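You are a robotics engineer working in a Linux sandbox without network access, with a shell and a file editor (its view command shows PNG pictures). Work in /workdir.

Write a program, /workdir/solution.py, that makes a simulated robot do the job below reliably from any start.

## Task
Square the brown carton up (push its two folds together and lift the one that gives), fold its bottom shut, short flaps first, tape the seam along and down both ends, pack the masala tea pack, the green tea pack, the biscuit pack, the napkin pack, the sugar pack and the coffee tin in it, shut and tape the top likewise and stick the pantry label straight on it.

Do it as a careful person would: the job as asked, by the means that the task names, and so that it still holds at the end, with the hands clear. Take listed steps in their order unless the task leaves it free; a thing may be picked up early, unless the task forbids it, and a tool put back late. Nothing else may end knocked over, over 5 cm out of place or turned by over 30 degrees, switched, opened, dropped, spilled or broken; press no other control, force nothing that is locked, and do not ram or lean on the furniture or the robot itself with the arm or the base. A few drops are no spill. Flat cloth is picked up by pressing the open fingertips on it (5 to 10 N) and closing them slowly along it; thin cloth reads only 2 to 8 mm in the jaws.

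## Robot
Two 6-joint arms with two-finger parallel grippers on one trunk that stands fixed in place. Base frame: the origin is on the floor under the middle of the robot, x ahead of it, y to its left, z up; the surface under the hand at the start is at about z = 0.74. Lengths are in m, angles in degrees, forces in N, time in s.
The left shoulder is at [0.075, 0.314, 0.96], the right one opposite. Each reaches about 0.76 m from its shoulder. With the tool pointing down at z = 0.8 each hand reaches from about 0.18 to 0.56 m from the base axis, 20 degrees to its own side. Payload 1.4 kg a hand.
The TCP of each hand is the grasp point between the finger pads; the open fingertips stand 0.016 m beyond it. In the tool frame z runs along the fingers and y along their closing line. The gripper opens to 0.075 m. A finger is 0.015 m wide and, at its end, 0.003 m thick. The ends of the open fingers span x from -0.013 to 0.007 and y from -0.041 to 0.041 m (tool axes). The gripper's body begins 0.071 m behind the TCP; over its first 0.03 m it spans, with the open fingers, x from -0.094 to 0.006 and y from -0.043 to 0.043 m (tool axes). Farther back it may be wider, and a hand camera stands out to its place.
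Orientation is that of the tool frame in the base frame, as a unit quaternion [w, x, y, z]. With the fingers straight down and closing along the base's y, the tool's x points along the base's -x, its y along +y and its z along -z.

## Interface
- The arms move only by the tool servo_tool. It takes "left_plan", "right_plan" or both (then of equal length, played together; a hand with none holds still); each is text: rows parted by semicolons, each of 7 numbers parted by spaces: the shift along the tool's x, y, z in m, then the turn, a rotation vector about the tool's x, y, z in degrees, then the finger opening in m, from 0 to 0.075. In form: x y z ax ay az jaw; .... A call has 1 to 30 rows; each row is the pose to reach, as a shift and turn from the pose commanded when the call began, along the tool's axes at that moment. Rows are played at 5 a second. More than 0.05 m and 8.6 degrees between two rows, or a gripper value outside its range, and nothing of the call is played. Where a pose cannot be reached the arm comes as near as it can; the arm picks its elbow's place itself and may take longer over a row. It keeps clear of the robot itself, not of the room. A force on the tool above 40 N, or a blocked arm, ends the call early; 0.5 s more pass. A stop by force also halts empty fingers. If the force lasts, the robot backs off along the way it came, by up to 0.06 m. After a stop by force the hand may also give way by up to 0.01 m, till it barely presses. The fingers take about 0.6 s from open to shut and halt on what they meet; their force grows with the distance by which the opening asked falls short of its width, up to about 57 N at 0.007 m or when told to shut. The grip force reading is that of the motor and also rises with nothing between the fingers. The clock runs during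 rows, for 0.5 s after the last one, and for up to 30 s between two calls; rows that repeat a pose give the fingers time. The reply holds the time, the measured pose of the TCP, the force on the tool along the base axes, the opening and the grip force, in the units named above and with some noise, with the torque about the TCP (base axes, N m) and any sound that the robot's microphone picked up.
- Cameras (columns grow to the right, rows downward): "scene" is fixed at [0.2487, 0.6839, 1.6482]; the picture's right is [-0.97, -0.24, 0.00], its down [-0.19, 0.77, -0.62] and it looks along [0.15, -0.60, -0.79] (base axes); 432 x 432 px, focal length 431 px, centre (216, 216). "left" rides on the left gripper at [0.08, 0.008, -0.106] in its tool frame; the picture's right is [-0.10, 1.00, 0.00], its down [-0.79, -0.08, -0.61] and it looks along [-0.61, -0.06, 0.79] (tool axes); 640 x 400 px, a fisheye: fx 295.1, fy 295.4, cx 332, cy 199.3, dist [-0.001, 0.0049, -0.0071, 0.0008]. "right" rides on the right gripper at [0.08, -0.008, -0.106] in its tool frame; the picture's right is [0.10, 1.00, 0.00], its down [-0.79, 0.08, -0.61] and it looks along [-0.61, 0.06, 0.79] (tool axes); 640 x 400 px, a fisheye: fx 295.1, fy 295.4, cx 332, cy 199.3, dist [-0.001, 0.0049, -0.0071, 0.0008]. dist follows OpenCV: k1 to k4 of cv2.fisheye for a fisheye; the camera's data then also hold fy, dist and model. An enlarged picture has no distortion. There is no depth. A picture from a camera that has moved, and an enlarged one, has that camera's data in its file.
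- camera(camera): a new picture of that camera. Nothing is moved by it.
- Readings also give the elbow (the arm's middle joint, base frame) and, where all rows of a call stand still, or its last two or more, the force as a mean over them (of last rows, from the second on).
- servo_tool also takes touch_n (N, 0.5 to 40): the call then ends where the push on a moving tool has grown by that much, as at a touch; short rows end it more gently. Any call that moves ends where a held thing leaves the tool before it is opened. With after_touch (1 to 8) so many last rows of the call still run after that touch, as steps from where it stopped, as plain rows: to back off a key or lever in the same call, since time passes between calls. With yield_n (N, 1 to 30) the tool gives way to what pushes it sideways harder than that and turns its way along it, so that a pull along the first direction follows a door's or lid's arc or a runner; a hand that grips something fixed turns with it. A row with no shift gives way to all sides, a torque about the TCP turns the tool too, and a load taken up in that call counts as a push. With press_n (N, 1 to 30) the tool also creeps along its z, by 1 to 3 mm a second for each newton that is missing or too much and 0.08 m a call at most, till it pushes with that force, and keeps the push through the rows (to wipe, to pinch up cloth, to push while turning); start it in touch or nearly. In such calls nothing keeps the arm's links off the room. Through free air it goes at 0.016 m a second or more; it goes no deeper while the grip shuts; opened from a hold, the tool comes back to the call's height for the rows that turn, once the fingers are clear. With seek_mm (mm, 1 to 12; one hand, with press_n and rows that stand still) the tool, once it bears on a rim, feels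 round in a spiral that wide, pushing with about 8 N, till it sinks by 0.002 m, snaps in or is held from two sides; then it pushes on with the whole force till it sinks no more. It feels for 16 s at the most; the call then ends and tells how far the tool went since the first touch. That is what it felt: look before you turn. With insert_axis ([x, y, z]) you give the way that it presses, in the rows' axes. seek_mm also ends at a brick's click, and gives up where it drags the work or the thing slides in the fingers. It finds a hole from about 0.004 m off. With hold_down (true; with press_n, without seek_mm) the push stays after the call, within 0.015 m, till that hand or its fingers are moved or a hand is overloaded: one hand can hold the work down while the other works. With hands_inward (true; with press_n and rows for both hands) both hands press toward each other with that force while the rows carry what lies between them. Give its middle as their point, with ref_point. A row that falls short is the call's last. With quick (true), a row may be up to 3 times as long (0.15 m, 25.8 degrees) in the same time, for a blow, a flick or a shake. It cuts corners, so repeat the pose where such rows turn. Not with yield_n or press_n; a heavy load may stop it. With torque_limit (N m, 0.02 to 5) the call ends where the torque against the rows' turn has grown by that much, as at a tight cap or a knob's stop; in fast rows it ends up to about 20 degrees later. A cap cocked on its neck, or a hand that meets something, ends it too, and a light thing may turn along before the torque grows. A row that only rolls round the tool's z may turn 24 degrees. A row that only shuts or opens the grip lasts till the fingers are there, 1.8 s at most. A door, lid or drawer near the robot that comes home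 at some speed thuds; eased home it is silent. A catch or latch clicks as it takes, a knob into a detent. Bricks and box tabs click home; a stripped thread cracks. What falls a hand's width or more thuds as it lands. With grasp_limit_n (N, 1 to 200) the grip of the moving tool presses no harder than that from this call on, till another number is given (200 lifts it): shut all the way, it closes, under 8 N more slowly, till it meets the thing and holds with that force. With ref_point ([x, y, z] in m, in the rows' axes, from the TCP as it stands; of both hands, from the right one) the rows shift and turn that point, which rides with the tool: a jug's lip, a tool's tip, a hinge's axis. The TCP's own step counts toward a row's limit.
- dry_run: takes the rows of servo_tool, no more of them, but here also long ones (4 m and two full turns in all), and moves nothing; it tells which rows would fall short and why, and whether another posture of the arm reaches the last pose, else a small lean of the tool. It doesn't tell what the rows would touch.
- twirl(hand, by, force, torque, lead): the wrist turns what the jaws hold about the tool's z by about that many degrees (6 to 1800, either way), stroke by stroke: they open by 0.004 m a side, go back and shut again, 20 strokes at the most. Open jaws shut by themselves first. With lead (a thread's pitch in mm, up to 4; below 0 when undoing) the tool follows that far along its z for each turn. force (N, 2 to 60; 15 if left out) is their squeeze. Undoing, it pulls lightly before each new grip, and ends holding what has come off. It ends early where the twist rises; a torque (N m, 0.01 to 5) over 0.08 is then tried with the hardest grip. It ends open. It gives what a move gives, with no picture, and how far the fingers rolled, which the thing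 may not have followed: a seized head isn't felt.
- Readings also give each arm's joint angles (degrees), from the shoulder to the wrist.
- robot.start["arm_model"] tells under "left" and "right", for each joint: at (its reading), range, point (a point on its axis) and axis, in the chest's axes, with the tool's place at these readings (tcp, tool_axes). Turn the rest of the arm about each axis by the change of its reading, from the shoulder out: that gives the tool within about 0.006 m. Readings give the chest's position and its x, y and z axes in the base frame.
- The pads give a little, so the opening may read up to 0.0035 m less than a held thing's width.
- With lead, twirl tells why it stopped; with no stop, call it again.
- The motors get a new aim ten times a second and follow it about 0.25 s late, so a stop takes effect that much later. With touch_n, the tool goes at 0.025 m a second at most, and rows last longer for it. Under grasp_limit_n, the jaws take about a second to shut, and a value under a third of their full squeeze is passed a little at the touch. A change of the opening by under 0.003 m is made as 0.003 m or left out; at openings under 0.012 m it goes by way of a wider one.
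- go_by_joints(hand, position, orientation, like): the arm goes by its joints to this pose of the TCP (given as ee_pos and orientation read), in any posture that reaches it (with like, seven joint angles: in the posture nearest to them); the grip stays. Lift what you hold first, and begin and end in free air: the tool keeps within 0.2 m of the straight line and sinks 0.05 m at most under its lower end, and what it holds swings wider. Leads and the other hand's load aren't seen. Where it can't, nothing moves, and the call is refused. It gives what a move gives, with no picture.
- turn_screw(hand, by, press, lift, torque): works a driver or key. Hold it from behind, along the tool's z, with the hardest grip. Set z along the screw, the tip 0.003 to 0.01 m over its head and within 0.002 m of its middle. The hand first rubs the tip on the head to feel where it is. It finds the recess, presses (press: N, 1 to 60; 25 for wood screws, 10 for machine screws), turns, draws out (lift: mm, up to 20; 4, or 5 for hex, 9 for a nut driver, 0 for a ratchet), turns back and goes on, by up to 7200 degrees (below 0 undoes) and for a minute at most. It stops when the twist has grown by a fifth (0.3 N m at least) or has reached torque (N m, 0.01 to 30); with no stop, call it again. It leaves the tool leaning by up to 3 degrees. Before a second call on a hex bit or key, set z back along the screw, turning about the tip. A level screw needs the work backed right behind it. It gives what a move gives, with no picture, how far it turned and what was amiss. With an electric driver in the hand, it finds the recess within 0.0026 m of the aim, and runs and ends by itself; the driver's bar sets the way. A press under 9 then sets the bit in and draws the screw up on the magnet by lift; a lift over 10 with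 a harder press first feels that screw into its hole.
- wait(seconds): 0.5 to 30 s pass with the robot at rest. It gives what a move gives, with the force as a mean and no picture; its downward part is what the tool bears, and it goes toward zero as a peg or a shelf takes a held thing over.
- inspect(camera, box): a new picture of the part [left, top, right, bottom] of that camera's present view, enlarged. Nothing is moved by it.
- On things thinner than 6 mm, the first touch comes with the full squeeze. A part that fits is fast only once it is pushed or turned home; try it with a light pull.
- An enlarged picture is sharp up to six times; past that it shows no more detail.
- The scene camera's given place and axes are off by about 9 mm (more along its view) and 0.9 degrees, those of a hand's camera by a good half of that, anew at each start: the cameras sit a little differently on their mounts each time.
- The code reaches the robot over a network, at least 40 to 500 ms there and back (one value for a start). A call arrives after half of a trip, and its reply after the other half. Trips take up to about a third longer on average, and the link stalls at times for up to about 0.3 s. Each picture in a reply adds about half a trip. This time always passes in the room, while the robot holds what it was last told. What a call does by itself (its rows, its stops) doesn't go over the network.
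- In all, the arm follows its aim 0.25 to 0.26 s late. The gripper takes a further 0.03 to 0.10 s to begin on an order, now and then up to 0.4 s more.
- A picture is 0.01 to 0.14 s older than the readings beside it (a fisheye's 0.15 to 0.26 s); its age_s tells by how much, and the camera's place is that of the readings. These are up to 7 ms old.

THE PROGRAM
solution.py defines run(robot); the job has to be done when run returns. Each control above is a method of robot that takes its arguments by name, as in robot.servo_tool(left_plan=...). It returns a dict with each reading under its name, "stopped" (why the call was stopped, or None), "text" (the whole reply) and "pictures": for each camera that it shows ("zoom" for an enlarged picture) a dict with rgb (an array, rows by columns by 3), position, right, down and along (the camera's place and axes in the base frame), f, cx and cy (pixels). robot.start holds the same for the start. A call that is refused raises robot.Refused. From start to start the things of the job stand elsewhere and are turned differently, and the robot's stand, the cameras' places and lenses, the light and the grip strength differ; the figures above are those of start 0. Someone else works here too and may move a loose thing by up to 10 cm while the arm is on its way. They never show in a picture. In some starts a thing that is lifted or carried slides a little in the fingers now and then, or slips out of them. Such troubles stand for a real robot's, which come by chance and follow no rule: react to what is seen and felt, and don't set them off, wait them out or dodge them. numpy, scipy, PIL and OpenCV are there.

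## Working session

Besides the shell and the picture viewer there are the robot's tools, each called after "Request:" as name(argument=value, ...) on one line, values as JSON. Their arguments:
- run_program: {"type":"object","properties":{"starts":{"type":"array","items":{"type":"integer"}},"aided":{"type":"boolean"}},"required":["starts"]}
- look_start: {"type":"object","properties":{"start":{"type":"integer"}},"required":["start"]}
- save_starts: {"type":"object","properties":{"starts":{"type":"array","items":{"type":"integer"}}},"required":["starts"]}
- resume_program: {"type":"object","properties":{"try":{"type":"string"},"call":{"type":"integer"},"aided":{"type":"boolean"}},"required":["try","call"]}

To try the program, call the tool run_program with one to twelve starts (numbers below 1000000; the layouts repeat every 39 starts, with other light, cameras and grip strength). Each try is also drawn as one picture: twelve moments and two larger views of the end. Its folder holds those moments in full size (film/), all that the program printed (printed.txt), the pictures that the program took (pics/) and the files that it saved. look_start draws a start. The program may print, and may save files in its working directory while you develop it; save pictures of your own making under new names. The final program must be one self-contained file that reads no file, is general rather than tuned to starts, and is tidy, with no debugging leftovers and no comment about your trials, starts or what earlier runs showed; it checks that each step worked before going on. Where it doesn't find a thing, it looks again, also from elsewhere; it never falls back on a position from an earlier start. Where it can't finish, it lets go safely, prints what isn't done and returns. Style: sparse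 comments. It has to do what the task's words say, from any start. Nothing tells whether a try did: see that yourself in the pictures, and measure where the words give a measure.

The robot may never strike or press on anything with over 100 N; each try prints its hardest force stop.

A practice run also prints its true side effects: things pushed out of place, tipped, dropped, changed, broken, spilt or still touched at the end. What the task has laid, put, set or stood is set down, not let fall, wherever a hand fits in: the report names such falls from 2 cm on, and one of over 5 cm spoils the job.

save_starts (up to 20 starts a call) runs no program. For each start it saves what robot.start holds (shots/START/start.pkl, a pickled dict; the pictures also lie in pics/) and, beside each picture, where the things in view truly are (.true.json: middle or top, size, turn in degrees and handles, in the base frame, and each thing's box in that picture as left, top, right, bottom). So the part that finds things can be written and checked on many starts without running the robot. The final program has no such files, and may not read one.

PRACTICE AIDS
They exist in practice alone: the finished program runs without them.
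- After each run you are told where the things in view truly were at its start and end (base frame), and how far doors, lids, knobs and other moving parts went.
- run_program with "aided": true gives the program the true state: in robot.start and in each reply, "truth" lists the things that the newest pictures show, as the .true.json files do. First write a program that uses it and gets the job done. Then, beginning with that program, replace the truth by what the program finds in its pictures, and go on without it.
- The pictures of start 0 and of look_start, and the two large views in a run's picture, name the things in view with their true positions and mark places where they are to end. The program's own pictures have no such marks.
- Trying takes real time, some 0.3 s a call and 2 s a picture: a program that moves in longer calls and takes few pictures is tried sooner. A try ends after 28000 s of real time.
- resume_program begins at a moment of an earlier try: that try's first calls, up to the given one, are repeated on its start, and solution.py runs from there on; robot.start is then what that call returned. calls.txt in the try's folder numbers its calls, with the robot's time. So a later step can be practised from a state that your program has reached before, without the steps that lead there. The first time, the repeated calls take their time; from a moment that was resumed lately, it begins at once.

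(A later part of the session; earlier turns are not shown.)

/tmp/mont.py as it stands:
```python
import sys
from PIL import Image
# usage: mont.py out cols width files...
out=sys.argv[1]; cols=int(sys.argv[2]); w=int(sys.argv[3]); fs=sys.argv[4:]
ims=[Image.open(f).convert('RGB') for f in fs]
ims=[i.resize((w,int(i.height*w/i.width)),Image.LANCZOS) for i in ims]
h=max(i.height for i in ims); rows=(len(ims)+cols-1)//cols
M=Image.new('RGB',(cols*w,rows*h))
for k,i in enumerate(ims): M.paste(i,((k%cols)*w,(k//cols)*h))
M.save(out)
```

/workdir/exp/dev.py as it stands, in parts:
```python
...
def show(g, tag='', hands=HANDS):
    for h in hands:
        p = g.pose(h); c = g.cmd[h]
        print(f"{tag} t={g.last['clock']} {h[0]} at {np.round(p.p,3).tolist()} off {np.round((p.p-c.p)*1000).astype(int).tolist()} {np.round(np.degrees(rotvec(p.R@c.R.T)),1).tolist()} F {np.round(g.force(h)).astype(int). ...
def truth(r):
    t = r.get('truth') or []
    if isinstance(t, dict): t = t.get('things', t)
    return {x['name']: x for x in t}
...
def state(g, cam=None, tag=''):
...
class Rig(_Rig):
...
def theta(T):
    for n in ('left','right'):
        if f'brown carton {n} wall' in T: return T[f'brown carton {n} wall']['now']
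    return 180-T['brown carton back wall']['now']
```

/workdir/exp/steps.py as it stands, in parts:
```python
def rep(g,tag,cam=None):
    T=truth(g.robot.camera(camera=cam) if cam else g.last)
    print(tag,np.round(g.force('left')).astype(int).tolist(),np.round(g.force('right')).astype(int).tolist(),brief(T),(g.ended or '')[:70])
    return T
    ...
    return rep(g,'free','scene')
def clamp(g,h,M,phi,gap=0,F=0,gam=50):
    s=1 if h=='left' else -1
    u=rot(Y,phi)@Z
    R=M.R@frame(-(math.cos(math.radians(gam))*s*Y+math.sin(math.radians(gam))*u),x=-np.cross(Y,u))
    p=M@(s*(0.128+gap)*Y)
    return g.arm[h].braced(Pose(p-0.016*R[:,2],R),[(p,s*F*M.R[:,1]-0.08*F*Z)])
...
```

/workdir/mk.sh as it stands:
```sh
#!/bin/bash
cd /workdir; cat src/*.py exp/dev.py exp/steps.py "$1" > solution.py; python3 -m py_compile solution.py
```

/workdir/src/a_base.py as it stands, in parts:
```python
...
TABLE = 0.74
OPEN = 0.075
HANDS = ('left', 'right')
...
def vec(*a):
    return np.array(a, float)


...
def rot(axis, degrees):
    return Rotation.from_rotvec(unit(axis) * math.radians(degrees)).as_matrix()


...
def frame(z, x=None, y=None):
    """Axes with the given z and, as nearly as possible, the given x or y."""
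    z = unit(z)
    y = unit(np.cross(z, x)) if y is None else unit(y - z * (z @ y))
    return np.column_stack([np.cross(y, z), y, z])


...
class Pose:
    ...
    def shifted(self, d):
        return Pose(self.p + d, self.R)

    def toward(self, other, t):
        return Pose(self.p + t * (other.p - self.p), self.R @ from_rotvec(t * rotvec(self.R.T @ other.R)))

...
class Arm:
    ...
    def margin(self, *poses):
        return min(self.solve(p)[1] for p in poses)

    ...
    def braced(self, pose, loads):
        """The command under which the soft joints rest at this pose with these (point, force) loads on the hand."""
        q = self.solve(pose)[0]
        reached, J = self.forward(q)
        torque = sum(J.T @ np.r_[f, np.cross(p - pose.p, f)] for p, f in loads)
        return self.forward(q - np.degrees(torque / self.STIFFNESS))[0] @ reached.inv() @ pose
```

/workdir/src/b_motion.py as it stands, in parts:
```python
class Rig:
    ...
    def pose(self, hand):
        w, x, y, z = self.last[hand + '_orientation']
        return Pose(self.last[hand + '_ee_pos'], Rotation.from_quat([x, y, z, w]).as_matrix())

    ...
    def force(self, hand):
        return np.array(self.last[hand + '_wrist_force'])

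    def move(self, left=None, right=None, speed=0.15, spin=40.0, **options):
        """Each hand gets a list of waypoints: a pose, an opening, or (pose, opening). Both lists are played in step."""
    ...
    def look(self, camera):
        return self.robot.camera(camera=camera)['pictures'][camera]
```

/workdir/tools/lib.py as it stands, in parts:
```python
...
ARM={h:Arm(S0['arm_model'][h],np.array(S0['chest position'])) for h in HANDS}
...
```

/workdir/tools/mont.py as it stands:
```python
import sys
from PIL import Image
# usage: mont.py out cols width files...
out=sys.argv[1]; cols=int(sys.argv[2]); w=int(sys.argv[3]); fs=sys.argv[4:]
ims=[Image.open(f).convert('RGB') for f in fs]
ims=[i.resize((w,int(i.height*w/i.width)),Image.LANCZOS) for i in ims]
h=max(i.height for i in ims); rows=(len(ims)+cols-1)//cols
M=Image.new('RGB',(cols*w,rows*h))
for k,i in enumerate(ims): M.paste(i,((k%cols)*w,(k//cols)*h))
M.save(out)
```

View /tmp/m.png

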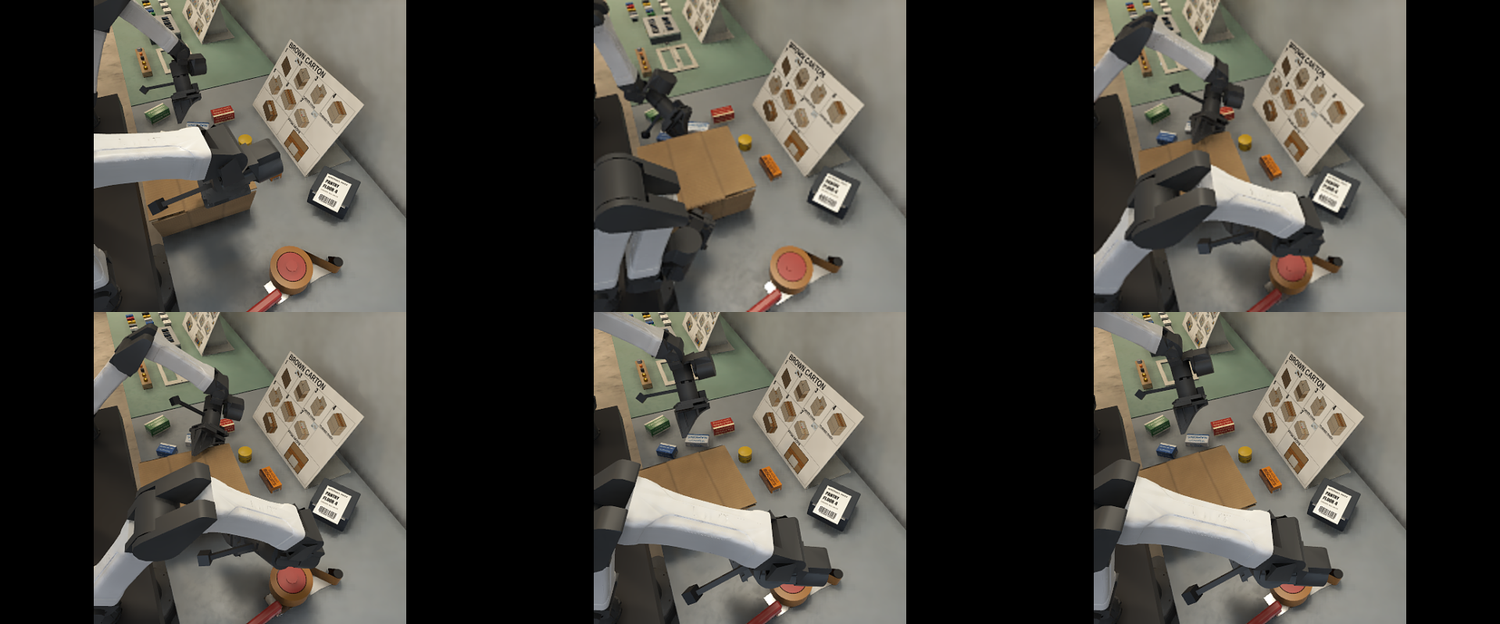

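```bash
cd /workdir; cat > /tmp/ik.py <<'E'
exec(open('tools/lib.py').read())
def hand(h,c,phi,gam,flip,yaw=0):
    s=1 if h=='left' else -1
    u=rot(Y,phi)@Z
    z=-(math.cos(math.radians(gam))*s*Y+math.sin(math.radians(gam))*u)
    R=rot(Z,yaw)@frame(z,x=flip*u)
    return Pose(c+rot(Z,yaw)@(s*0.125*Y)-0.016*R[:,2],R)
def ranges(ok):
    rs=[]
    for p in ok:
        if rs and p==rs[-1][1]+5: rs[-1][1]=p
        else: rs.append([p,p])
    return ','.join(f'{a}..{b}' for a,b in rs) or '-'
for gam,roll in ((40,1),(48,-1),(60,-1)):
    print('gam',gam,'flip',roll)
    for z in (0.83,0.89):
      for x,y in ((.28,-.08),(.34,-.12),(.40,-.12),(.48,-.12),(.34,-.03),(.42,-.03),(.48,-.22)):
        print(' ',(x,y),'|'.join(ranges([phi for phi in range(-180,181,5) if ARM[h].margin(hand(h,vec(x,y,z),phi,gam,roll))>2]) for h in HANDS),end='')
      print()
print(ARM['left'].lo,ARM['left'].hi)
E
python3 /tmp/ik.py
```

```text
gam 40 flip 1
  (0.28, -0.08) -40..-35,45..75|-70..60  (0.34, -0.12) -55..-40,60..65|-80..40  (0.4, -0.12) -65..-25,45..55|-80..30  (0.48, -0.12) -75..40|-80..15  (0.34, -0.03) -55..60|-60..50  (0.42, -0.03) -65..45|-70..35  (0.48, -0.22) -85..-45|-85..-5
  (0.28, -0.08) -50..-35,45..65|-65..45  (0.34, -0.12) -65..-40,60..60|-80..30  (0.4, -0.12) -75..-25,45..50|-80..20  (0.48, -0.12) -85..35|-85..10  (0.34, -0.03) -65..50|-70..45  (0.42, -0.03) -75..35|-75..30  (0.48, -0.22) -95..-45|-90..-10
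gam 48 flip -1
  (0.28, -0.08) -55..60|-30..45  (0.34, -0.12) -65..50|-50..35  (0.4, -0.12) -65..40|-65..25  (0.48, -0.12) -75..20|-70..15  (0.34, -0.03) -55..45|-45..40  (0.42, -0.03) -65..35|-60..30  (0.48, -0.22) -85..10|-80..-65,-10..5
  (0.28, -0.08) -60..55|-45..35  (0.34, -0.12) -75..45|-55..25  (0.4, -0.12) -75..35|-75..15  (0.48, -0.12) -80..15|-75..5  (0.34, -0.03) -60..40|-50..35  (0.42, -0.03) -70..25|-70..20  (0.48, -0.22) -90..5|-85..-65,-10..-5
gam 60 flip -1
  (0.28, -0.08) -65..50|-30..45  (0.34, -0.12) -70..40|-45..35  (0.4, -0.12) -70..30|-60..25  (0.48, -0.12) -80..10|-70..15  (0.34, -0.03) -60..40|-45..40  (0.42, -0.03) -65..25|-65..25  (0.48, -0.22) -90..0|-75..10
  (0.28, -0.08) -75..45|-45..35  (0.34, -0.12) -80..35|-50..25  (0.4, -0.12) -80..25|-65..15  (0.48, -0.12) -85..5|-75..10  (0.34, -0.03) -70..35|-55..30  (0.42, -0.03) -75..20|-70..20  (0.48, -0.22) -95..-5|-80..0
[-148.  -88.    2.  -88.    2. -118.] [173. 118. 175.  88. 178. 118.]
```

```bash
cd /workdir; python3 - <<'E'
s=open('exp/steps.py').read()
i=s.index('def clamp(')
s=s[:i]+'''def clamp(g,h,M,phi,gap=0,F=0,gam=40,flip=1):
    s=1 if h=='left' else -1
    u=rot(Y,phi)@Z
    R=M.R@frame(-(math.cos(math.radians(gam))*s*Y+math.sin(math.radians(gam))*u),x=flip*u)
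    p=M@(s*(0.127+gap)*Y)
    return g.arm[h].braced(Pose(p-R@vec(0.007 if flip<0 else -0.01,0,0.016),R),[(p,s*F*M.R[:,1]-0.06*F*Z)])
def must(g,*a,**k):
    if g.move(*a,**k): show(g,'STOP'); raise SystemExit(g.ended)
def turn(g,M0,M1,by=90,lift=0.175,F=7):
    both=lambda f,**k: must(g,**{h:f(h) for h in HANDS},**k)
    def at(t):
        M=M0.toward(M1,t); M.p[2]=TABLE+lift; return M
    A={}
    for h in HANDS:
        m,a,gam,flip=max((g.arm[h].margin(clamp(g,h,M0,a,0.02,0,gam,flip),clamp(g,h,M0,a,0,F,gam,flip),*[clamp(g,h,at(t),a+by*t,0,F,gam,flip) for t in (0.3,0.6,1)],clamp(g,h,M1,a+by,0.02,0,gam,flip)),a,gam,flip) for a in np.arange(-30,16,5)-by/2 for gam in (32,40) for flip in (1,-1))
        A[h]=a,gam,flip; print(h,round(m),a,gam,flip)
    c=lambda h,M,t,gap=0,F=0: clamp(g,h,M,A[h][0]+by*t,gap,F,*A[h][1:])
    both(lambda h:[(clamp(g,h,M0.shifted(0.1*Z),-20,0.05,0,60,A[h][2]),OPEN),c(h,M0,0,0.02)])
    both(lambda h:[c(h,M0,0),c(h,M0,0,0,F)],speed=0.04); rep(g,'clamp')
    both(lambda h:[c(h,at(0),0,0,F)],speed=0.08); rep(g,'up')
    both(lambda h:[c(h,at(t),t,0,F) for t in np.linspace(0,1,10)],speed=0.08,spin=30); rep(g,'turned','scene')
    both(lambda h:[c(h,M1,1,0,F)]*2,speed=0.05); rep(g,'down')
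    both(lambda h:[c(h,M1,1),c(h,M1,1,0.02),clamp(g,h,M1.shifted(0.08*Z),0,0.08,0,55,A[h][2])],speed=0.08)
    return rep(g,'free','scene')
'''
open('exp/steps.py','w').write(s)
E
cat > exp/e6.py <<'E'
def run(robot):
    g = Rig(robot)
    T=state(g,'scene')
    c=T['brown carton']; C = Pose([*c['centre'][:2], TABLE], rot(Z, c['yaw']+90))
    M0=Pose(C@vec(0,-0.06*math.cos(math.radians(theta(T))),0.087),C.R)
    M1=Pose([0.33,-0.08,TABLE+0.133])
    turn(g,M0,M1)
    g.move(left=g.cmd['left'].shifted(0.02*Y))
    for n,t in truth(robot.camera(camera='left')).items():
        if 'carton' in n: print(n,t.get('centre'),t.get('pivot'))
    g.look('right')
E
./mk.sh exp/e6.py; cut -c1-100 runs/020_start3/calls.txt | sed -n 8,16p
```

```text
8 16.9 s servo_tool
9 19.3 s servo_tool
10 22.4 s servo_tool
11 24.4 s servo_tool
12 24.7 s camera
13 27.8 s servo_tool
14 30.1 s servo_tool
15 35.7 s servo_tool
16 36.0 s camera
```

Request:
resume_program(try="020_start3", call=11, aided=true)

```text
start 3: the program ran to its end; ended at 48 s after 12 calls; force stops 0; side effects: none; picture: runs/021_start3/film.png
truly, at the start (base frame, m): brown carton middle [0.328, -0.017, 0.742], turned -93.0 degrees; masala tea pack middle [0.52, 0.28, 0.76], turned -1.0 degrees; brown carton inside top [0.284, -0.015, 0.828], turned -93.0 degrees; green tea pack middle [0.282, 0.382, 0.76], turned -158.0 degrees; biscuit pack middle [0.581, -0.032, 0.755], turned -87.0 degrees; napkin pack middle [0.407, 0.249, 0.753], turned 154.0 degrees; sugar pack middle [0.286, 0.231, 0.757], turned 143.0 degrees; coffee tin middle [0.544, 0.103, 0.76], turned 125.0 degrees; pantry label middle [0.687, -0.228, 0.815], turned -55.0 degrees; brown carton front bottom flap middle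 [0.235, -0.013, 0.742], turned to 0.0 degrees (shut 90.0, open 0.0); brown carton left bottom flap middle [0.24, 0.027, 0.749], turned to 0.0 degrees (shut 90.0, open 0.0); brown carton left wall middle [0.33, 0.023, 0.749], turned to 2.0 degrees (shut 90.0, open 0.0); brown carton back bottom flap middle [0.227, -0.183, 0.752], turned to 0.0 degrees (shut 90.0, open 0.0); brown carton back wall middle [0.321, -0.187, 0.752], turned to 178.0 degrees (shut 90.0, open 0.0); brown carton left top flap middle [0.42, 0.019, 0.749], turned to 0.0 degrees (shut 90.0, open 0.0); brown carton front top flap middle [0.422, -0.021, 0.742], turned to 0.0 degrees (shut 90.0, open 0.0)
truly, at the end (base frame, m): brown carton middle [0.307, 0.093, 0.742], turned -77.0 degrees; masala tea pack middle [0.52, 0.28, 0.76], turned -1.0 degrees; brown carton inside top [0.264, 0.083, 0.828], turned -77.0 degrees; green tea pack middle [0.282, 0.382, 0.76], turned -158.0 degrees; biscuit pack middle [0.581, -0.032, 0.755], turned -87.0 degrees; napkin pack middle [0.407, 0.27, 0.753], turned 163.0 degrees; sugar pack middle [0.279, 0.254, 0.757], turned 145.0 degrees; coffee tin middle [0.544, 0.103, 0.76], turned 125.0 degrees; pantry label middle [0.687, -0.228, 0.815], turned -55.0 degrees; brown carton left wall middle [0.294, 0.15, 0.796], turned to 36.8 degrees (shut 90.0, open 0.0); brown carton left top flap middle [0.382, 0.169, 0.796], turned to 0.6 degrees (shut 90.0, open 0.0); brown carton left bottom flap middle [0.206, 0.129, 0.796], turned to 0.0 degrees (shut 90.0, open 0.0); brown carton back wall middle [0.337, -0.04, 0.847], turned to 143.2 degrees (shut 90.0, open 0.0); brown carton back top flap middle [0.429, -0.019, 0.846], turned to 1.6 degrees (shut 90.0, open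 0.0); brown carton front top flap middle [0.399, 0.114, 0.742], turned to 0.5 degrees (shut 90.0, open 0.0); brown carton right bottom flap middle [0.263, -0.116, 0.793], turned to 0.2 degrees (shut 90.0, open 0.0)
truly, parts that move: brown carton front bottom flap turns from 90 (shut) to 0 (open) degrees: 0 at the start, 0 to 0 on the way, 0 at the end; brown carton left bottom flap turns from 90 (shut) to 0 (open) degrees: 0 at the start, 0 to 0 on the way, 0 at the end; brown carton left wall turns from 90 (shut) to 0 (open) degrees: 2 at the start, 2 to 135 on the way, 36.8 at the end; brown carton back bottom flap turns from 90 (shut) to 0 (open) degrees: 0 at the start, 0 to 0.1 on the way, 0.1 at the end; brown carton back wall turns from 90 (shut) to 0 (open) degrees: 178 at the start, 45 to 178 on the way, 143.2 at the end; brown carton left top flap turns from 90 (shut) to 0 (open) degrees: 0 at the start, 0 to 0.6 on the way, 0.6 at the end; brown carton front top flap turns from 90 (shut) to 0 (open) degrees: 0 at the start, 0 to 0.5 on the way, 0.5 at the end; brown carton right wall turns from 90 (shut) to 0 (open) degrees: 2 at the start, 2 to 135 on the way, 65.4 at the end
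 C [0.328, -0.017, 0.742] yaw -92.0 tilt 0 bbf=0 btf=0 bw=106 lbf=-0 ltf=1 lw=74 rw=74
left 8 -35.0 32 -1
right 2 -60.0 32 1
clamp [-2, 12, 1] [-1, -10, 2] C [0.329, -0.03, 0.742] y-92 t0 bw=90 lbf=-0 ltf=1 lw=90 rbf=-0 rtf=-0 rw=90 
up [-1, 3, -4] [1, -4, 0] C [0.32, -0.026, 0.785] y-89 t20 bw=113 lbf=-0 ltf=1 lw=67 rbf=-0 rtf=-0 rw=67 
turned [-4, -1, 0] [-2, 1, 1] C [0.315, 0.026, 0.742] y-86 t0 bbf=0 btf=2 bw=115 lbf=-0 ltf=1 lw=65 rtf=-0 
down [1, 0, 2] [0, 0, -1] C [0.313, 0.057, 0.742] y-81 t0 bbf=0 btf=2 bw=137 ftf=0 ltf=1 lw=43 rtf=-0 
free [3, 0, 1] [3, -2, 0] C [0.307, 0.093, 0.742] y-77 t0 bbf=0 btf=2 bw=143 ftf=0 lbf=0 ltf=1 lw=37 
brown carton [0.307, 0.093, 0.742] None
brown carton inside None None
brown carton left wall [0.294, 0.15, 0.796] [0.309, 0.082, 0.846]
brown carton left top flap [0.382, 0.169, 0.796] [0.34, 0.16, 0.796]
brown carton left bottom flap [0.206, 0.129, 0.796] [0.249, 0.139, 0.796]
brown carton back wall [0.337, -0.04, 0.847] [0.365, -0.162, 0.845]
brown carton back top flap [0.429, -0.019, 0.846] [0.387, -0.028, 0.847]
brown carton front top flap [0.399, 0.114, 0.742] [0.356, 0.104, 0.742]
brown carton back bottom flap [0.246, -0.061, 0.847] [0.288, -0.051, 0.847]
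```

```bash
cd /workdir; cat runs/021_start3/calls.txt | cut -c1-60 | sed -n 10,20p; cat > exp/e7.py <<'E'
def run(robot):
    g = Rig(robot)
    g.look('left'); g.look('right'); g.look('scene')
    for k in range(5):
        g.move(left=g.cmd['left'].shifted(0.008*Z),right=g.cmd['right'].shifted(0.008*Z),speed=0.03)
        rep(g,k); print('   ',*[np.round(g.pose(h).p,3) for h in HANDS])
    g.look('left'); g.look('right')
E
./mk.sh exp/e7.py
```

```text
10 22.4 s servo_tool
11 24.4 s servo_tool
12 24.7 s camera
13 30.1 s servo_tool
14 32.3 s servo_tool
15 34.6 s servo_tool
16 39.3 s servo_tool
17 39.6 s camera
18 41.8 s servo_tool
19 45.1 s servo_tool
20 45.5 s camera
```

Request:
resume_program(try="021_start3", call=14, aided=true)

```text
start 3: the program ran to its end; ended at 41 s after 10 calls; force stops 0; side effects: st carton right is still touched; st carton left is still touched; picture: runs/022_start3/film.png
truly, at the start (base frame, m): brown carton middle [0.328, -0.017, 0.742], turned -93.0 degrees; masala tea pack middle [0.52, 0.28, 0.76], turned -1.0 degrees; brown carton inside top [0.284, -0.015, 0.828], turned -93.0 degrees; green tea pack middle [0.282, 0.382, 0.76], turned -158.0 degrees; biscuit pack middle [0.581, -0.032, 0.755], turned -87.0 degrees; napkin pack middle [0.407, 0.249, 0.753], turned 154.0 degrees; sugar pack middle [0.286, 0.231, 0.757], turned 143.0 degrees; coffee tin middle [0.544, 0.103, 0.76], turned 125.0 degrees; pantry label middle [0.687, -0.228, 0.815], turned -55.0 degrees; brown carton front bottom flap middle [0.235, -0.013, 0.742], turned to 0.0 degrees (shut 90.0, open 0.0); brown carton left bottom flap middle [0.24, 0.027, 0.749], turned to 0.0 degrees (shut 90.0, open 0.0); brown carton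 left wall middle [0.33, 0.023, 0.749], turned to 2.0 degrees (shut 90.0, open 0.0); brown carton back bottom flap middle [0.227, -0.183, 0.752], turned to 0.0 degrees (shut 90.0, open 0.0); brown carton back wall middle [0.321, -0.187, 0.752], turned to 178.0 degrees (shut 90.0, open 0.0); brown carton left top flap middle [0.42, 0.019, 0.749], turned to 0.0 degrees (shut 90.0, open 0.0); brown carton front top flap middle [0.422, -0.021, 0.742], turned to 0.0 degrees (shut 90.0, open 0.0)
truly, at the end (base frame, m): brown carton middle [0.329, -0.03, 0.761], turned -92.0 degrees; masala tea pack middle [0.52, 0.28, 0.76], turned -1.0 degrees; biscuit pack middle [0.581, -0.032, 0.755], turned -87.0 degrees; napkin pack middle [0.407, 0.249, 0.753], turned 154.0 degrees; sugar pack middle [0.286, 0.231, 0.757], turned 143.0 degrees; coffee tin middle [0.544, 0.103, 0.76], turned 125.0 degrees; pantry label middle [0.687, -0.228, 0.815], turned -55.0 degrees; brown carton right wall middle [0.325, -0.154, 0.867], turned to 81.9 degrees (shut 90.0, open 0.0); brown carton left wall middle [0.334, 0.096, 0.829], turned to 81.9 degrees (shut 90.0, open 0.0); brown carton right bottom flap middle [0.235, -0.151, 0.866], turned to -0.0 degrees (shut 90.0, open 0.0); brown carton left bottom flap middle [0.244, 0.099, 0.829], turned to -0.0 degrees (shut 90.0, open 0.0); brown carton left top flap middle [0.424, 0.093, 0.829], turned to 0.6 degrees (shut 90.0, open 0.0); brown carton right top flap middle [0.414, -0.158, 0.866], turned to -0.0 degrees (shut 90.0, open 0.0); brown carton back wall middle [0.329, -0.028, 0.934], turned to 98.2 degrees (shut 90.0, open 0.0); brown carton back bottom flap middle [0.235, -0.024, 0.934], turned to 0.0 degrees (shut 90.0, open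 0.0); brown carton back top flap middle [0.423, -0.031, 0.934], turned to 0.0 degrees (shut 90.0, open 0.0)
truly, parts that move: brown carton front bottom flap turns from 90 (shut) to 0 (open) degrees: 0 at the start, 0 to 0.1 on the way, 0.1 at the end; brown carton left bottom flap turns from 90 (shut) to 0 (open) degrees: 0 at the start, 0 to 0 on the way, -0 at the end; brown carton left wall turns from 90 (shut) to 0 (open) degrees: 2 at the start, 2 to 90.5 on the way, 81.9 at the end; brown carton back bottom flap turns from 90 (shut) to 0 (open) degrees: 0 at the start, 0 to 0 on the way, 0 at the end; brown carton back wall turns from 90 (shut) to 0 (open) degrees: 178 at the start, 89.5 to 178 on the way, 98.2 at the end; brown carton left top flap turns from 90 (shut) to 0 (open) degrees: 0 at the start, 0 to 0.6 on the way, 0.6 at the end; brown carton front top flap turns from 90 (shut) to 0 (open) degrees: 0 at the start, 0 to 0 on the way, 0 at the end; brown carton right wall turns from 90 (shut) to 0 (open) degrees: 74.5 at the start, 74.2 to 90.5 on the way, 81.9 at the end
0 [0, 10, -3] [-1, -9, -3] C [0.33, -0.03, 0.745] y-92 t1 bbf=0 bw=90 lbf=-0 ltf=1 lw=90 rbf=-0 rtf=-0 rw=90 
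    [0.325 0.111 0.842] [ 0.31  -0.17   0.844]
1 [2, 9, -4] [0, -8, -5] C [0.33, -0.031, 0.748] y-92 t3 bbf=0 bw=92 lbf=-0 ltf=1 lw=88 rbf=-0 rtf=-0 rw=88 
    [0.325 0.111 0.848] [ 0.31  -0.17   0.851]
2 [0, 9, -3] [1, -9, 0] C [0.33, -0.031, 0.753] y-92 t5 bbf=0 bw=94 lbf=-0 ltf=1 lw=86 rbf=-0 rtf=-0 rw=86 
    [0.326 0.11  0.858] [ 0.31 -0.17  0.86]
3 [0, 10, -2] [0, -8, -2] C [0.33, -0.031, 0.756] y-92 t7 bbf=0 bw=96 lbf=-0 ltf=1 lw=84 rbf=-0 rtf=-0 rw=84 
    [0.327 0.11  0.866] [ 0.312 -0.17   0.868]
4 [2, 9, -6] [0, -8, -2] C [0.329, -0.03, 0.761] y-92 t9 bbf=0 bw=98 lbf=-0 ltf=1 lw=82 rbf=-0 rtf=-0 rw=82 
    [0.328 0.11  0.875] [ 0.312 -0.17   0.877]
```

```bash
cd /workdir; python3 tools/mont.py /tmp/m.png 2 640 $(ls $(ls -d runs/* | tail -1)/pics/*_{left,right}.png | sort | tail -4)
```

```text
(no output)
```

View /tmp/m.png

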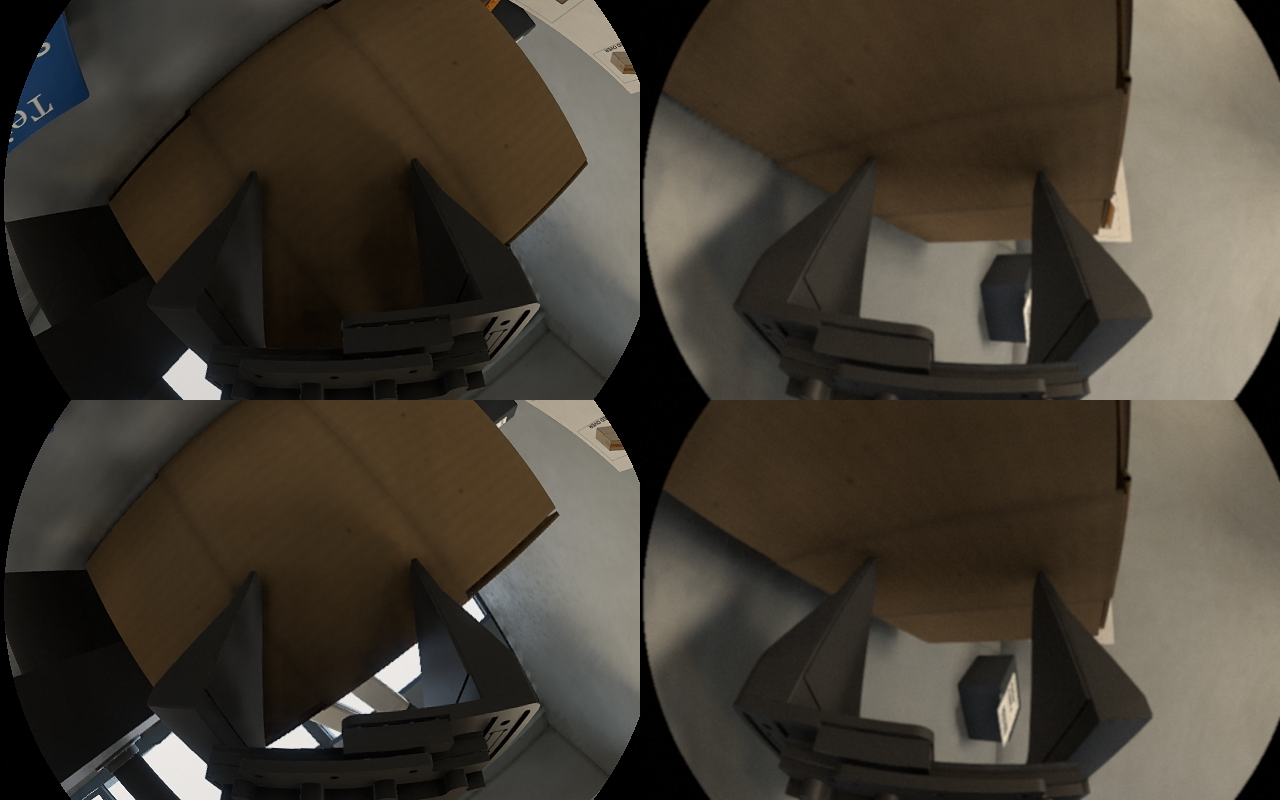

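```bash
cd /workdir; cat > exp/e7.py <<'E'
def run(robot):
    g = Rig(robot)
    T=state(g,'scene')
    c=T['brown carton']; C = Pose([*c['centre'][:2], TABLE], rot(Z, c['yaw']+90))
    M0=Pose(C@vec(0,-0.06*math.cos(math.radians(theta(T))),0.087),C.R)
    both=lambda f,**k: must(g,**{h:f(h) for h in HANDS},**k)
    first=True
    for A in ({'left':(-40,32,1),'right':(-45,32,1)},{'left':(-40,10,1),'right':(-45,32,1)},{'left':(-40,32,1),'right':(-35,32,-1)},{'left':(-40,32,-1),'right':(-45,32,1)}):
        c=lambda h,M,gap=0,F=0: clamp(g,h,M,A[h][0],gap,F,*A[h][1:])
        print(A,[round(g.arm[h].margin(c(h,M0),c(h,M0,0,7))) for h in HANDS])
        if min(g.arm[h].margin(c(h,M0,0.02),c(h,M0,0,7)) for h in HANDS)<0: continue
        up=lambda h:clamp(g,h,M0.shifted(0.1*Z),-20,0.1,0,60,A[h][2])
        both(lambda h:[(up(h),OPEN),c(h,M0,0.02)])
        both(lambda h:[c(h,M0),c(h,M0,0,7)],speed=0.04); rep(g,'clamp')
        both(lambda h:[c(h,M0.shifted(0.025*Z),0,7)],speed=0.03); rep(g,'up')
        both(lambda h:[c(h,M0,0,7),c(h,M0,0.02),up(h)],speed=0.08)
E
./mk.sh exp/e7.py
```

```text
(no output)
```

Request:
resume_program(try="020_start3", call=11, aided=true)

```text
start 3: the program crashed; ended at 48 s after 10 calls; force stops 0; side effects: none; picture: runs/023_start3/film.png
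truly, at the start (base frame, m): brown carton middle [0.328, -0.017, 0.742], turned -93.0 degrees; masala tea pack middle [0.52, 0.28, 0.76], turned -1.0 degrees; brown carton inside top [0.284, -0.015, 0.828], turned -93.0 degrees; green tea pack middle [0.282, 0.382, 0.76], turned -158.0 degrees; biscuit pack middle [0.581, -0.032, 0.755], turned -87.0 degrees; napkin pack middle [0.407, 0.249, 0.753], turned 154.0 degrees; sugar pack middle [0.286, 0.231, 0.757], turned 143.0 degrees; coffee tin middle [0.544, 0.103, 0.76], turned 125.0 degrees; pantry label middle [0.687, -0.228, 0.815], turned -55.0 degrees; brown carton front bottom flap middle [0.235, -0.013, 0.742], turned to 0.0 degrees (shut 90.0, open 0.0); brown carton left bottom flap middle [0.24, 0.027, 0.749], turned to 0.0 degrees (shut 90.0, open 0.0); brown carton left wall middle [0.33, 0.023, 0.749], turned to 2.0 degrees (shut 90.0, open 0.0); brown carton back bottom flap middle [0.227, -0.183, 0.752], turned to 0.0 degrees (shut 90.0, open 0.0); brown carton back wall middle [0.321, -0.187, 0.752], turned to 178.0 degrees (shut 90.0, open 0.0); brown carton left top flap middle [0.42, 0.019, 0.749], turned to 0.0 degrees (shut 90.0, open 0.0); brown carton front top flap middle [0.422, -0.021, 0.742], turned to 0.0 degrees (shut 90.0, open 0.0)
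truly, at the end (base frame, m): masala tea pack middle [0.52, 0.28, 0.76], turned -1.0 degrees; green tea pack middle [0.282, 0.382, 0.76], turned -158.0 degrees; biscuit pack middle [0.581, -0.032, 0.755], turned -87.0 degrees; napkin pack middle [0.407, 0.249, 0.753], turned 154.0 degrees; sugar pack middle [0.293, 0.169, 0.757], turned 136.0 degrees; coffee tin middle [0.544, 0.103, 0.76], turned 125.0 degrees; pantry label middle [0.687, -0.228, 0.815], turned -55.0 degrees; brown carton right wall middle [0.328, -0.168, 0.825], turned to 74.0 degrees (shut 90.0, open 0.0); brown carton left wall middle [0.323, 0.086, 0.826], turned to 74.0 degrees (shut 90.0, open 0.0); brown carton right bottom flap middle [0.238, -0.169, 0.825], turned to 0.2 degrees (shut 90.0, open 0.0); brown carton left top flap middle [0.413, 0.087, 0.826], turned to 0.6 degrees (shut 90.0, open 0.0); brown carton left bottom flap middle [0.233, 0.084, 0.826], turned to 0.0 degrees (shut 90.0, open 0.0); brown carton right top flap middle [0.418, -0.166, 0.825], turned to -0.0 degrees (shut 90.0, open 0.0); brown carton back wall middle [0.326, -0.064, 0.909], turned to 106.0 degrees (shut 90.0, open 0.0); brown carton back bottom flap middle [0.232, -0.066, 0.909], turned to 0.0 degrees (shut 90.0, open 0.0); brown carton back top flap middle [0.419, -0.063, 0.909], turned to 0.0 degrees (shut 90.0, open 0.0)
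truly, parts that move: brown carton front bottom flap turns from 90 (shut) to 0 (open) degrees: 0 at the start, 0 to 0 on the way, 0 at the end; brown carton left bottom flap turns from 90 (shut) to 0 (open) degrees: 0 at the start, 0 to 0 on the way, 0 at the end; brown carton left wall turns from 90 (shut) to 0 (open) degrees: 2 at the start, 2 to 90.7 on the way, 74 at the end; brown carton back bottom flap turns from 90 (shut) to 0 (open) degrees: 0 at the start, 0 to 0 on the way, 0 at the end; brown carton back wall turns from 90 (shut) to 0 (open) degrees: 178 at the start, 89.3 to 178 on the way, 106 at the end; brown carton left top flap turns from 90 (shut) to 0 (open) degrees: 0 at the start, 0 to 0.6 on the way, 0.6 at the end; brown carton front top flap turns from 90 (shut) to 0 (open) degrees: 0 at the start, 0 to 0 on the way, 0 at the end; brown carton right wall turns from 90 (shut) to 0 (open) degrees: 74.5 at the start, 74 to 90.7 on the way, 74 at the end
 C [0.328, -0.017, 0.742] yaw -92.0 tilt 0 bbf=0 btf=0 bw=106 lbf=-0 ltf=1 lw=74 rbf=-0 rw=74
{'left': (-40, 32, 1), 'right': (-45, 32, 1)} [19, 15]
clamp [2, 14, 2] [-1, -13, 2] C [0.323, -0.033, 0.742] y-92 t0 btf=0 bw=90 lbf=-0 ltf=1 lw=90 rbf=0 rtf=-0 rw=90 
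up [0, 13, -4] [0, -11, -1] C [0.323, -0.034, 0.742] y-92 t0 bbf=0 bw=89 lbf=-0 ltf=1 lw=91 rbf=0 rtf=-0 rw=91 
{'left': (-40, 10, 1), 'right': (-45, 32, 1)} [9, 15]
clamp [0, 6, 20] [-1, -3, 1] C [0.324, -0.021, 0.742] y-91 t0 bbf=0 bw=91 lbf=0 ltf=1 lw=89 rbf=0 rtf=-0 rw=89 
up [2, 7, 0] [1, -8, -2] C [0.327, -0.022, 0.742] y-89 t0 bbf=0 bw=92 lbf=0 ltf=1 lw=88 rbf=0 rtf=-0 rw=88 
{'left': (-40, 32, 1), 'right': (-35, 32, -1)} [19, 7]
STOP t=47.8 l at [0.328, 0.193, 0.942] off [0, 0, 0] [0.0, 0.0, 0.0] F [0, 0, -1] w 0.0749 q [-4, -10, 135, 38, 58, 83] right hand out of reach, approached as far as the arm can: r
STOP t=47.8 r at [0.314, -0.263, 0.945] off [0, 0, 0] [0.0, 0.0, 0.0] F [3, -2, 1] w 0.0749 q [-21, -18, 141, 49, 55, 117] right hand out of reach, approached as far as the arm can: r
right hand out of reach, approached as far as the arm can: row 7 (row 7: joint 6 at its end (1 is at the shoulder); short by 0.001 m and 5.0 degrees)
```

```bash
cd /workdir; cat > exp/e7.py <<'E'
def run(robot):
    g = Rig(robot)
    T=state(g,'scene')
    c=T['brown carton']; C = Pose([*c['centre'][:2], TABLE], rot(Z, c['yaw']+90))
    M0=Pose(C@vec(0,-0.06*math.cos(math.radians(theta(T))),0.087),C.R)
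    both=lambda f,**k: must(g,**{h:f(h) for h in HANDS},**k)
    A={'left':(-40,32,1),'right':(-45,32,1)}
    c=lambda h,M,gap=0,F=0: clamp(g,h,M,A[h][0],gap,F,*A[h][1:])
    up=lambda h:clamp(g,h,M0.shifted(0.1*Z),-20,0.05,0,60,A[h][2])
    def rp(tag):
        T=truth(g.last); print(tag,g.last['clock'],g.force('left').round(),g.force('right').round(),*[T[f'brown carton {h} wall']['centre'] for h in HANDS],*[g.pose(h).p.round(3) for h in HANDS])
    both(lambda h:[(up(h),OPEN),c(h,M0,0.02)])
    g.look('left');g.look('right')
    for F in (3,14):
        both(lambda h:[c(h,M0),c(h,M0,0,F)],speed=0.04); rp('clamp')
        both(lambda h:[c(h,M0.shifted(0.02*X),0,F)],speed=0.03); rp('fwd')
        both(lambda h:[c(h,M0,0,F)],speed=0.03); rp('back')
        both(lambda h:[c(h,M0.shifted(0.04*Z),0,F)],speed=0.2); rp('up')
        for k in range(2): g.last=robot.wait(seconds=0.5); rp('wait')
        both(lambda h:[c(h,M0,0,F),c(h,M0,0.01)],speed=0.08)
E
./mk.sh exp/e7.py
```

```text
(no output)
```

Request:
resume_program(try="020_start3", call=11, aided=true)

```text
start 3: the program ran to its end; ended at 52 s after 18 calls; force stops 0; side effects: st carton right is still touched; st carton left bottom is still touched; st sugar is still touched; picture: runs/024_start3/film.png
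truly, at the start (base frame, m): brown carton middle [0.328, -0.017, 0.742], turned -93.0 degrees; masala tea pack middle [0.52, 0.28, 0.76], turned -1.0 degrees; brown carton inside top [0.284, -0.015, 0.828], turned -93.0 degrees; green tea pack middle [0.282, 0.382, 0.76], turned -158.0 degrees; biscuit pack middle [0.581, -0.032, 0.755], turned -87.0 degrees; napkin pack middle [0.407, 0.249, 0.753], turned 154.0 degrees; sugar pack middle [0.286, 0.231, 0.757], turned 143.0 degrees; coffee tin middle [0.544, 0.103, 0.76], turned 125.0 degrees; pantry label middle [0.687, -0.228, 0.815], turned -55.0 degrees; brown carton front bottom flap middle [0.235, -0.013, 0.742], turned to 0.0 degrees (shut 90.0, open 0.0); brown carton left bottom flap middle [0.24, 0.027, 0.749], turned to 0.0 degrees (shut 90.0, open 0.0); brown carton left wall middle [0.33, 0.023, 0.749], turned to 2.0 degrees (shut 90.0, open 0.0); brown carton back bottom flap middle [0.227, -0.183, 0.752], turned to 0.0 degrees (shut 90.0, open 0.0); brown carton back wall middle [0.321, -0.187, 0.752], turned to 178.0 degrees (shut 90.0, open 0.0); brown carton left top flap middle [0.42, 0.019, 0.749], turned to 0.0 degrees (shut 90.0, open 0.0); brown carton front top flap middle [0.422, -0.021, 0.742], turned to 0.0 degrees (shut 90.0, open 0.0)
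truly, at the end (base frame, m): brown carton middle [0.354, -0.051, 0.779], turned -106.0 degrees; masala tea pack middle [0.52, 0.28, 0.76], turned -1.0 degrees; green tea pack middle [0.282, 0.382, 0.76], turned -158.0 degrees; biscuit pack middle [0.581, -0.032, 0.755], turned -87.0 degrees; sugar pack middle [0.282, 0.24, 0.757], turned 143.0 degrees; coffee tin middle [0.544, 0.103, 0.76], turned 125.0 degrees; pantry label middle [0.687, -0.228, 0.815], turned -55.0 degrees; brown carton right wall middle [0.348, -0.166, 0.861], turned to 99.8 degrees (shut 90.0, open 0.0); brown carton left bottom flap middle [0.337, 0.101, 0.888], turned to 0.7 degrees (shut 90.0, open 0.0); brown carton right bottom flap middle [0.266, -0.142, 0.888], turned to 0.1 degrees (shut 90.0, open 0.0); brown carton left wall middle [0.419, 0.077, 0.861], turned to 99.8 degrees (shut 90.0, open 0.0); brown carton right top flap middle [0.43, -0.19, 0.834], turned to -0.0 degrees (shut 90.0, open 0.0); brown carton front bottom flap middle [0.269, -0.026, 0.808], turned to 0.2 degrees (shut 90.0, open 0.0); brown carton back bottom flap middle [0.327, -0.013, 0.971], turned to 0.0 degrees (shut 90.0, open 0.0); brown carton left top flap middle [0.501, 0.053, 0.833], turned to 0.6 degrees (shut 90.0, open 0.0); brown carton back wall middle [0.413, -0.038, 0.942], turned to 80.2 degrees (shut 90.0, open 0.0)
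truly, parts that move: brown carton front bottom flap turns from 90 (shut) to 0 (open) degrees: 0 at the start, 0 to 0.2 on the way, 0.2 at the end; brown carton left bottom flap turns from 90 (shut) to 0 (open) degrees: 0 at the start, 0 to 0.7 on the way, 0.7 at the end; brown carton left wall turns from 90 (shut) to 0 (open) degrees: 2 at the start, 2 to 127.2 on the way, 99.8 at the end; brown carton back bottom flap turns from 90 (shut) to 0 (open) degrees: 0 at the start, 0 to 0 on the way, 0 at the end; brown carton back wall turns from 90 (shut) to 0 (open) degrees: 178 at the start, 52.8 to 178 on the way, 80.2 at the end; brown carton left top flap turns from 90 (shut) to 0 (open) degrees: 0 at the start, 0 to 0.6 on the way, 0.6 at the end; brown carton front top flap turns from 90 (shut) to 0 (open) degrees: 0 at the start, 0 to 0 on the way, 0 at the end; brown carton right wall turns from 90 (shut) to 0 (open) degrees: 74.5 at the start, 74.2 to 127.2 on the way, 99.8 at the end
 C [0.328, -0.017, 0.742] yaw -92.0 tilt 0 bbf=0 btf=0 bw=106 lbf=-0 ltf=1 lw=74 rbf=-0 rw=74
clamp 31.6 [ 0. 17.  6.] [  0. -14.  12.] [0.313, 0.099, 0.828] [0.32, -0.155, 0.828] [0.335 0.112 0.852] [ 0.323 -0.176  0.874]
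fwd 33.2 [-0.  3. -0.] [-1. -1.  5.] [0.362, 0.095, 0.855] [0.321, -0.154, 0.828] [0.345 0.107 0.839] [ 0.329 -0.167  0.858]
back 34.8 [ 2.  2. -2.] [ 0. -1. -2.] [0.361, 0.091, 0.874] [0.309, -0.152, 0.827] [0.324 0.103 0.839] [ 0.305 -0.164  0.845]
up 36.1 [ 2.  1. -3.] [ 2. -2. -3.] [0.35, 0.085, 0.884] [0.307, -0.158, 0.828] [0.323 0.102 0.879] [ 0.305 -0.164  0.884]
wait 37.5 [ 1.  2. -2.] [ 0. -1. -0.] [0.35, 0.085, 0.884] [0.307, -0.158, 0.828] [0.323 0.102 0.879] [ 0.305 -0.164  0.884]
wait 38.8 [ 2.  2. -2.] [ 0. -1. -1.] [0.35, 0.085, 0.884] [0.307, -0.158, 0.828] [0.323 0.102 0.879] [ 0.305 -0.164  0.884]
clamp 42.8 [ 1.  2. -1.] [ 0. -3. -1.] [0.374, 0.075, 0.924] [0.312, -0.151, 0.828] [0.308 0.089 0.851] [ 0.293 -0.155  0.85 ]
fwd 44.5 [-1.  1. -0.] [-1. -1. -0.] [0.394, 0.073, 0.931] [0.33, -0.149, 0.829] [0.326 0.086 0.854] [ 0.311 -0.152  0.85 ]
back 46.2 [ 0.  2. -2.] [ 0. -1. -2.] [0.377, 0.075, 0.924] [0.311, -0.149, 0.827] [0.308 0.089 0.851] [ 0.292 -0.153  0.849]
up 47.4 [ 2.  2. -4.] [ 1. -2. -4.] [0.393, 0.067, 0.95] [0.308, -0.151, 0.852] [0.306 0.089 0.892] [ 0.292 -0.152  0.889]
wait 48.7 [ 2.  1. -2.] [ 0. -1. -3.] [0.393, 0.067, 0.949] [0.309, -0.151, 0.851] [0.306 0.089 0.892] [ 0.292 -0.153  0.889]
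wait 50.1 [ 1.  2. -2.] [ 0. -1. -2.] [0.393, 0.067, 0.949] [0.309, -0.151, 0.851] [0.306 0.089 0.892] [ 0.292 -0.153  0.889]
```

```bash
cd /workdir; python3 - <<'E'
s=open('exp/e7.py').read()
s=s.replace("up=lambda h:clamp(g,h,M0.shifted(0.1*Z),-20,0.05,0,60,A[h][2])","up=lambda h:clamp(g,h,M0.shifted(0.13*Z),-20,0.1,0,60,A[h][2])")
s=s.replace("both(lambda h:[(up(h),OPEN),c(h,M0,0.02)])","both(lambda h:[(up(h),OPEN),c(h,M0.shifted(0.05*Z),0.05),c(h,M0,0.03)])")
s=s.replace("for F in (3,14)","for F in (4,14)").replace("range(2)","range(1)")
s=s.replace("0.087),C.R)","0.097),C.R)")
open('exp/e7.py','w').write(s)
E
./mk.sh exp/e7.py
```

```text
(no output)
```

Request:
resume_program(try="020_start3", call=11, aided=true)

```text
start 3: the program ran to its end; ended at 51 s after 16 calls; force stops 0; side effects: st carton right is still touched; st sugar is still touched; picture: runs/025_start3/film.png
truly, at the start (base frame, m): brown carton middle [0.328, -0.017, 0.742], turned -93.0 degrees; masala tea pack middle [0.52, 0.28, 0.76], turned -1.0 degrees; brown carton inside top [0.284, -0.015, 0.828], turned -93.0 degrees; green tea pack middle [0.282, 0.382, 0.76], turned -158.0 degrees; biscuit pack middle [0.581, -0.032, 0.755], turned -87.0 degrees; napkin pack middle [0.407, 0.249, 0.753], turned 154.0 degrees; sugar pack middle [0.286, 0.231, 0.757], turned 143.0 degrees; coffee tin middle [0.544, 0.103, 0.76], turned 125.0 degrees; pantry label middle [0.687, -0.228, 0.815], turned -55.0 degrees; brown carton front bottom flap middle [0.235, -0.013, 0.742], turned to 0.0 degrees (shut 90.0, open 0.0); brown carton left bottom flap middle [0.24, 0.027, 0.749], turned to 0.0 degrees (shut 90.0, open 0.0); brown carton left wall middle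 [0.33, 0.023, 0.749], turned to 2.0 degrees (shut 90.0, open 0.0); brown carton back bottom flap middle [0.227, -0.183, 0.752], turned to 0.0 degrees (shut 90.0, open 0.0); brown carton back wall middle [0.321, -0.187, 0.752], turned to 178.0 degrees (shut 90.0, open 0.0); brown carton left top flap middle [0.42, 0.019, 0.749], turned to 0.0 degrees (shut 90.0, open 0.0); brown carton front top flap middle [0.422, -0.021, 0.742], turned to 0.0 degrees (shut 90.0, open 0.0)
truly, at the end (base frame, m): masala tea pack middle [0.52, 0.28, 0.76], turned -1.0 degrees; green tea pack middle [0.282, 0.382, 0.76], turned -158.0 degrees; biscuit pack middle [0.581, -0.032, 0.755], turned -87.0 degrees; napkin pack middle [0.407, 0.249, 0.753], turned 154.0 degrees; sugar pack middle [0.285, 0.232, 0.757], turned 142.0 degrees; coffee tin middle [0.544, 0.103, 0.76], turned 125.0 degrees; pantry label middle [0.687, -0.228, 0.815], turned -55.0 degrees; brown carton right wall middle [0.303, -0.163, 0.828], turned to 98.5 degrees (shut 90.0, open 0.0); brown carton left wall middle [0.352, 0.086, 0.827], turned to 98.5 degrees (shut 90.0, open 0.0); brown carton left bottom flap middle [0.264, 0.103, 0.828], turned to 0.6 degrees (shut 90.0, open 0.0); brown carton right top flap middle [0.391, -0.18, 0.828], turned to -0.0 degrees (shut 90.0, open 0.0); brown carton right bottom flap middle [0.215, -0.146, 0.828], turned to 0.1 degrees (shut 90.0, open 0.0); brown carton left top flap middle [0.44, 0.068, 0.828], turned to 0.6 degrees (shut 90.0, open 0.0); brown carton back wall middle [0.33, -0.026, 0.914], turned to 81.5 degrees (shut 90.0, open 0.0); brown carton back bottom flap middle [0.238, -0.008, 0.914], turned to -0.0 degrees (shut 90.0, open 0.0); brown carton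 back top flap middle [0.422, -0.044, 0.914], turned to 0.0 degrees (shut 90.0, open 0.0)
truly, parts that move: brown carton front bottom flap turns from 90 (shut) to 0 (open) degrees: 0 at the start, 0 to 0 on the way, 0 at the end; brown carton left bottom flap turns from 90 (shut) to 0 (open) degrees: 0 at the start, 0 to 0.6 on the way, 0.6 at the end; brown carton left wall turns from 90 (shut) to 0 (open) degrees: 2 at the start, 2 to 125.5 on the way, 98.5 at the end; brown carton back bottom flap turns from 90 (shut) to 0 (open) degrees: 0 at the start, 0 to 0 on the way, -0 at the end; brown carton back wall turns from 90 (shut) to 0 (open) degrees: 178 at the start, 54.5 to 178 on the way, 81.5 at the end; brown carton left top flap turns from 90 (shut) to 0 (open) degrees: 0 at the start, 0 to 0.6 on the way, 0.6 at the end; brown carton front top flap turns from 90 (shut) to 0 (open) degrees: 0 at the start, 0 to 0 on the way, 0 at the end; brown carton right wall turns from 90 (shut) to 0 (open) degrees: 74.5 at the start, 74.2 to 125.5 on the way, 98.5 at the end
 C [0.328, -0.017, 0.742] yaw -92.0 tilt 0 bbf=0 btf=0 bw=106 lbf=-0 ltf=1 lw=74 rbf=-0 rw=74
clamp 32.5 [ 1. 11. -2.] [-0. -9. -1.] [0.33, 0.095, 0.829] [0.33, -0.159, 0.829] [0.325 0.108 0.85 ] [ 0.318 -0.175  0.848]
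fwd 34.2 [-1.  9.  1.] [-0. -8. -0.] [0.331, 0.093, 0.829] [0.329, -0.16, 0.829] [0.343 0.106 0.85 ] [ 0.339 -0.176  0.848]
back 35.8 [ 2. 10. -2.] [ 1. -8. -2.] [0.331, 0.095, 0.829] [0.327, -0.158, 0.829] [0.327 0.108 0.849] [ 0.319 -0.174  0.846]
up 37.1 [ 2.  9. -3.] [ 0. -8. -3.] [0.332, 0.095, 0.829] [0.325, -0.159, 0.829] [0.328 0.108 0.886] [ 0.317 -0.174  0.886]
wait 38.5 [ 1.  8. -1.] [ 1. -8. -1.] [0.332, 0.095, 0.829] [0.325, -0.159, 0.829] [0.327 0.109 0.886] [ 0.317 -0.174  0.886]
clamp 42.4 [ 0. 19. -2.] [  0. -16.  -1.] [0.335, 0.094, 0.829] [0.325, -0.159, 0.829] [0.325 0.107 0.851] [ 0.316 -0.173  0.851]
fwd 44.0 [-1. 18.  0.] [ -3. -18.   1.] [0.34, 0.095, 0.829] [0.324, -0.158, 0.829] [0.348 0.106 0.851] [ 0.335 -0.172  0.852]
back 45.6 [ 2.  1. -4.] [ 1. -2. -3.] [0.358, 0.078, 0.926] [0.297, -0.147, 0.829] [0.309 0.09  0.86 ] [ 0.294 -0.155  0.858]
up 47.0 [ 2.  2. -2.] [-1.  0. -4.] [0.353, 0.079, 0.968] [0.295, -0.146, 0.868] [0.307 0.089 0.902] [ 0.292 -0.154  0.898]
wait 48.3 [ 2.  2. -2.] [ 0. -0. -2.] [0.353, 0.078, 0.968] [0.295, -0.146, 0.868] [0.307 0.089 0.902] [ 0.292 -0.154  0.898]
```

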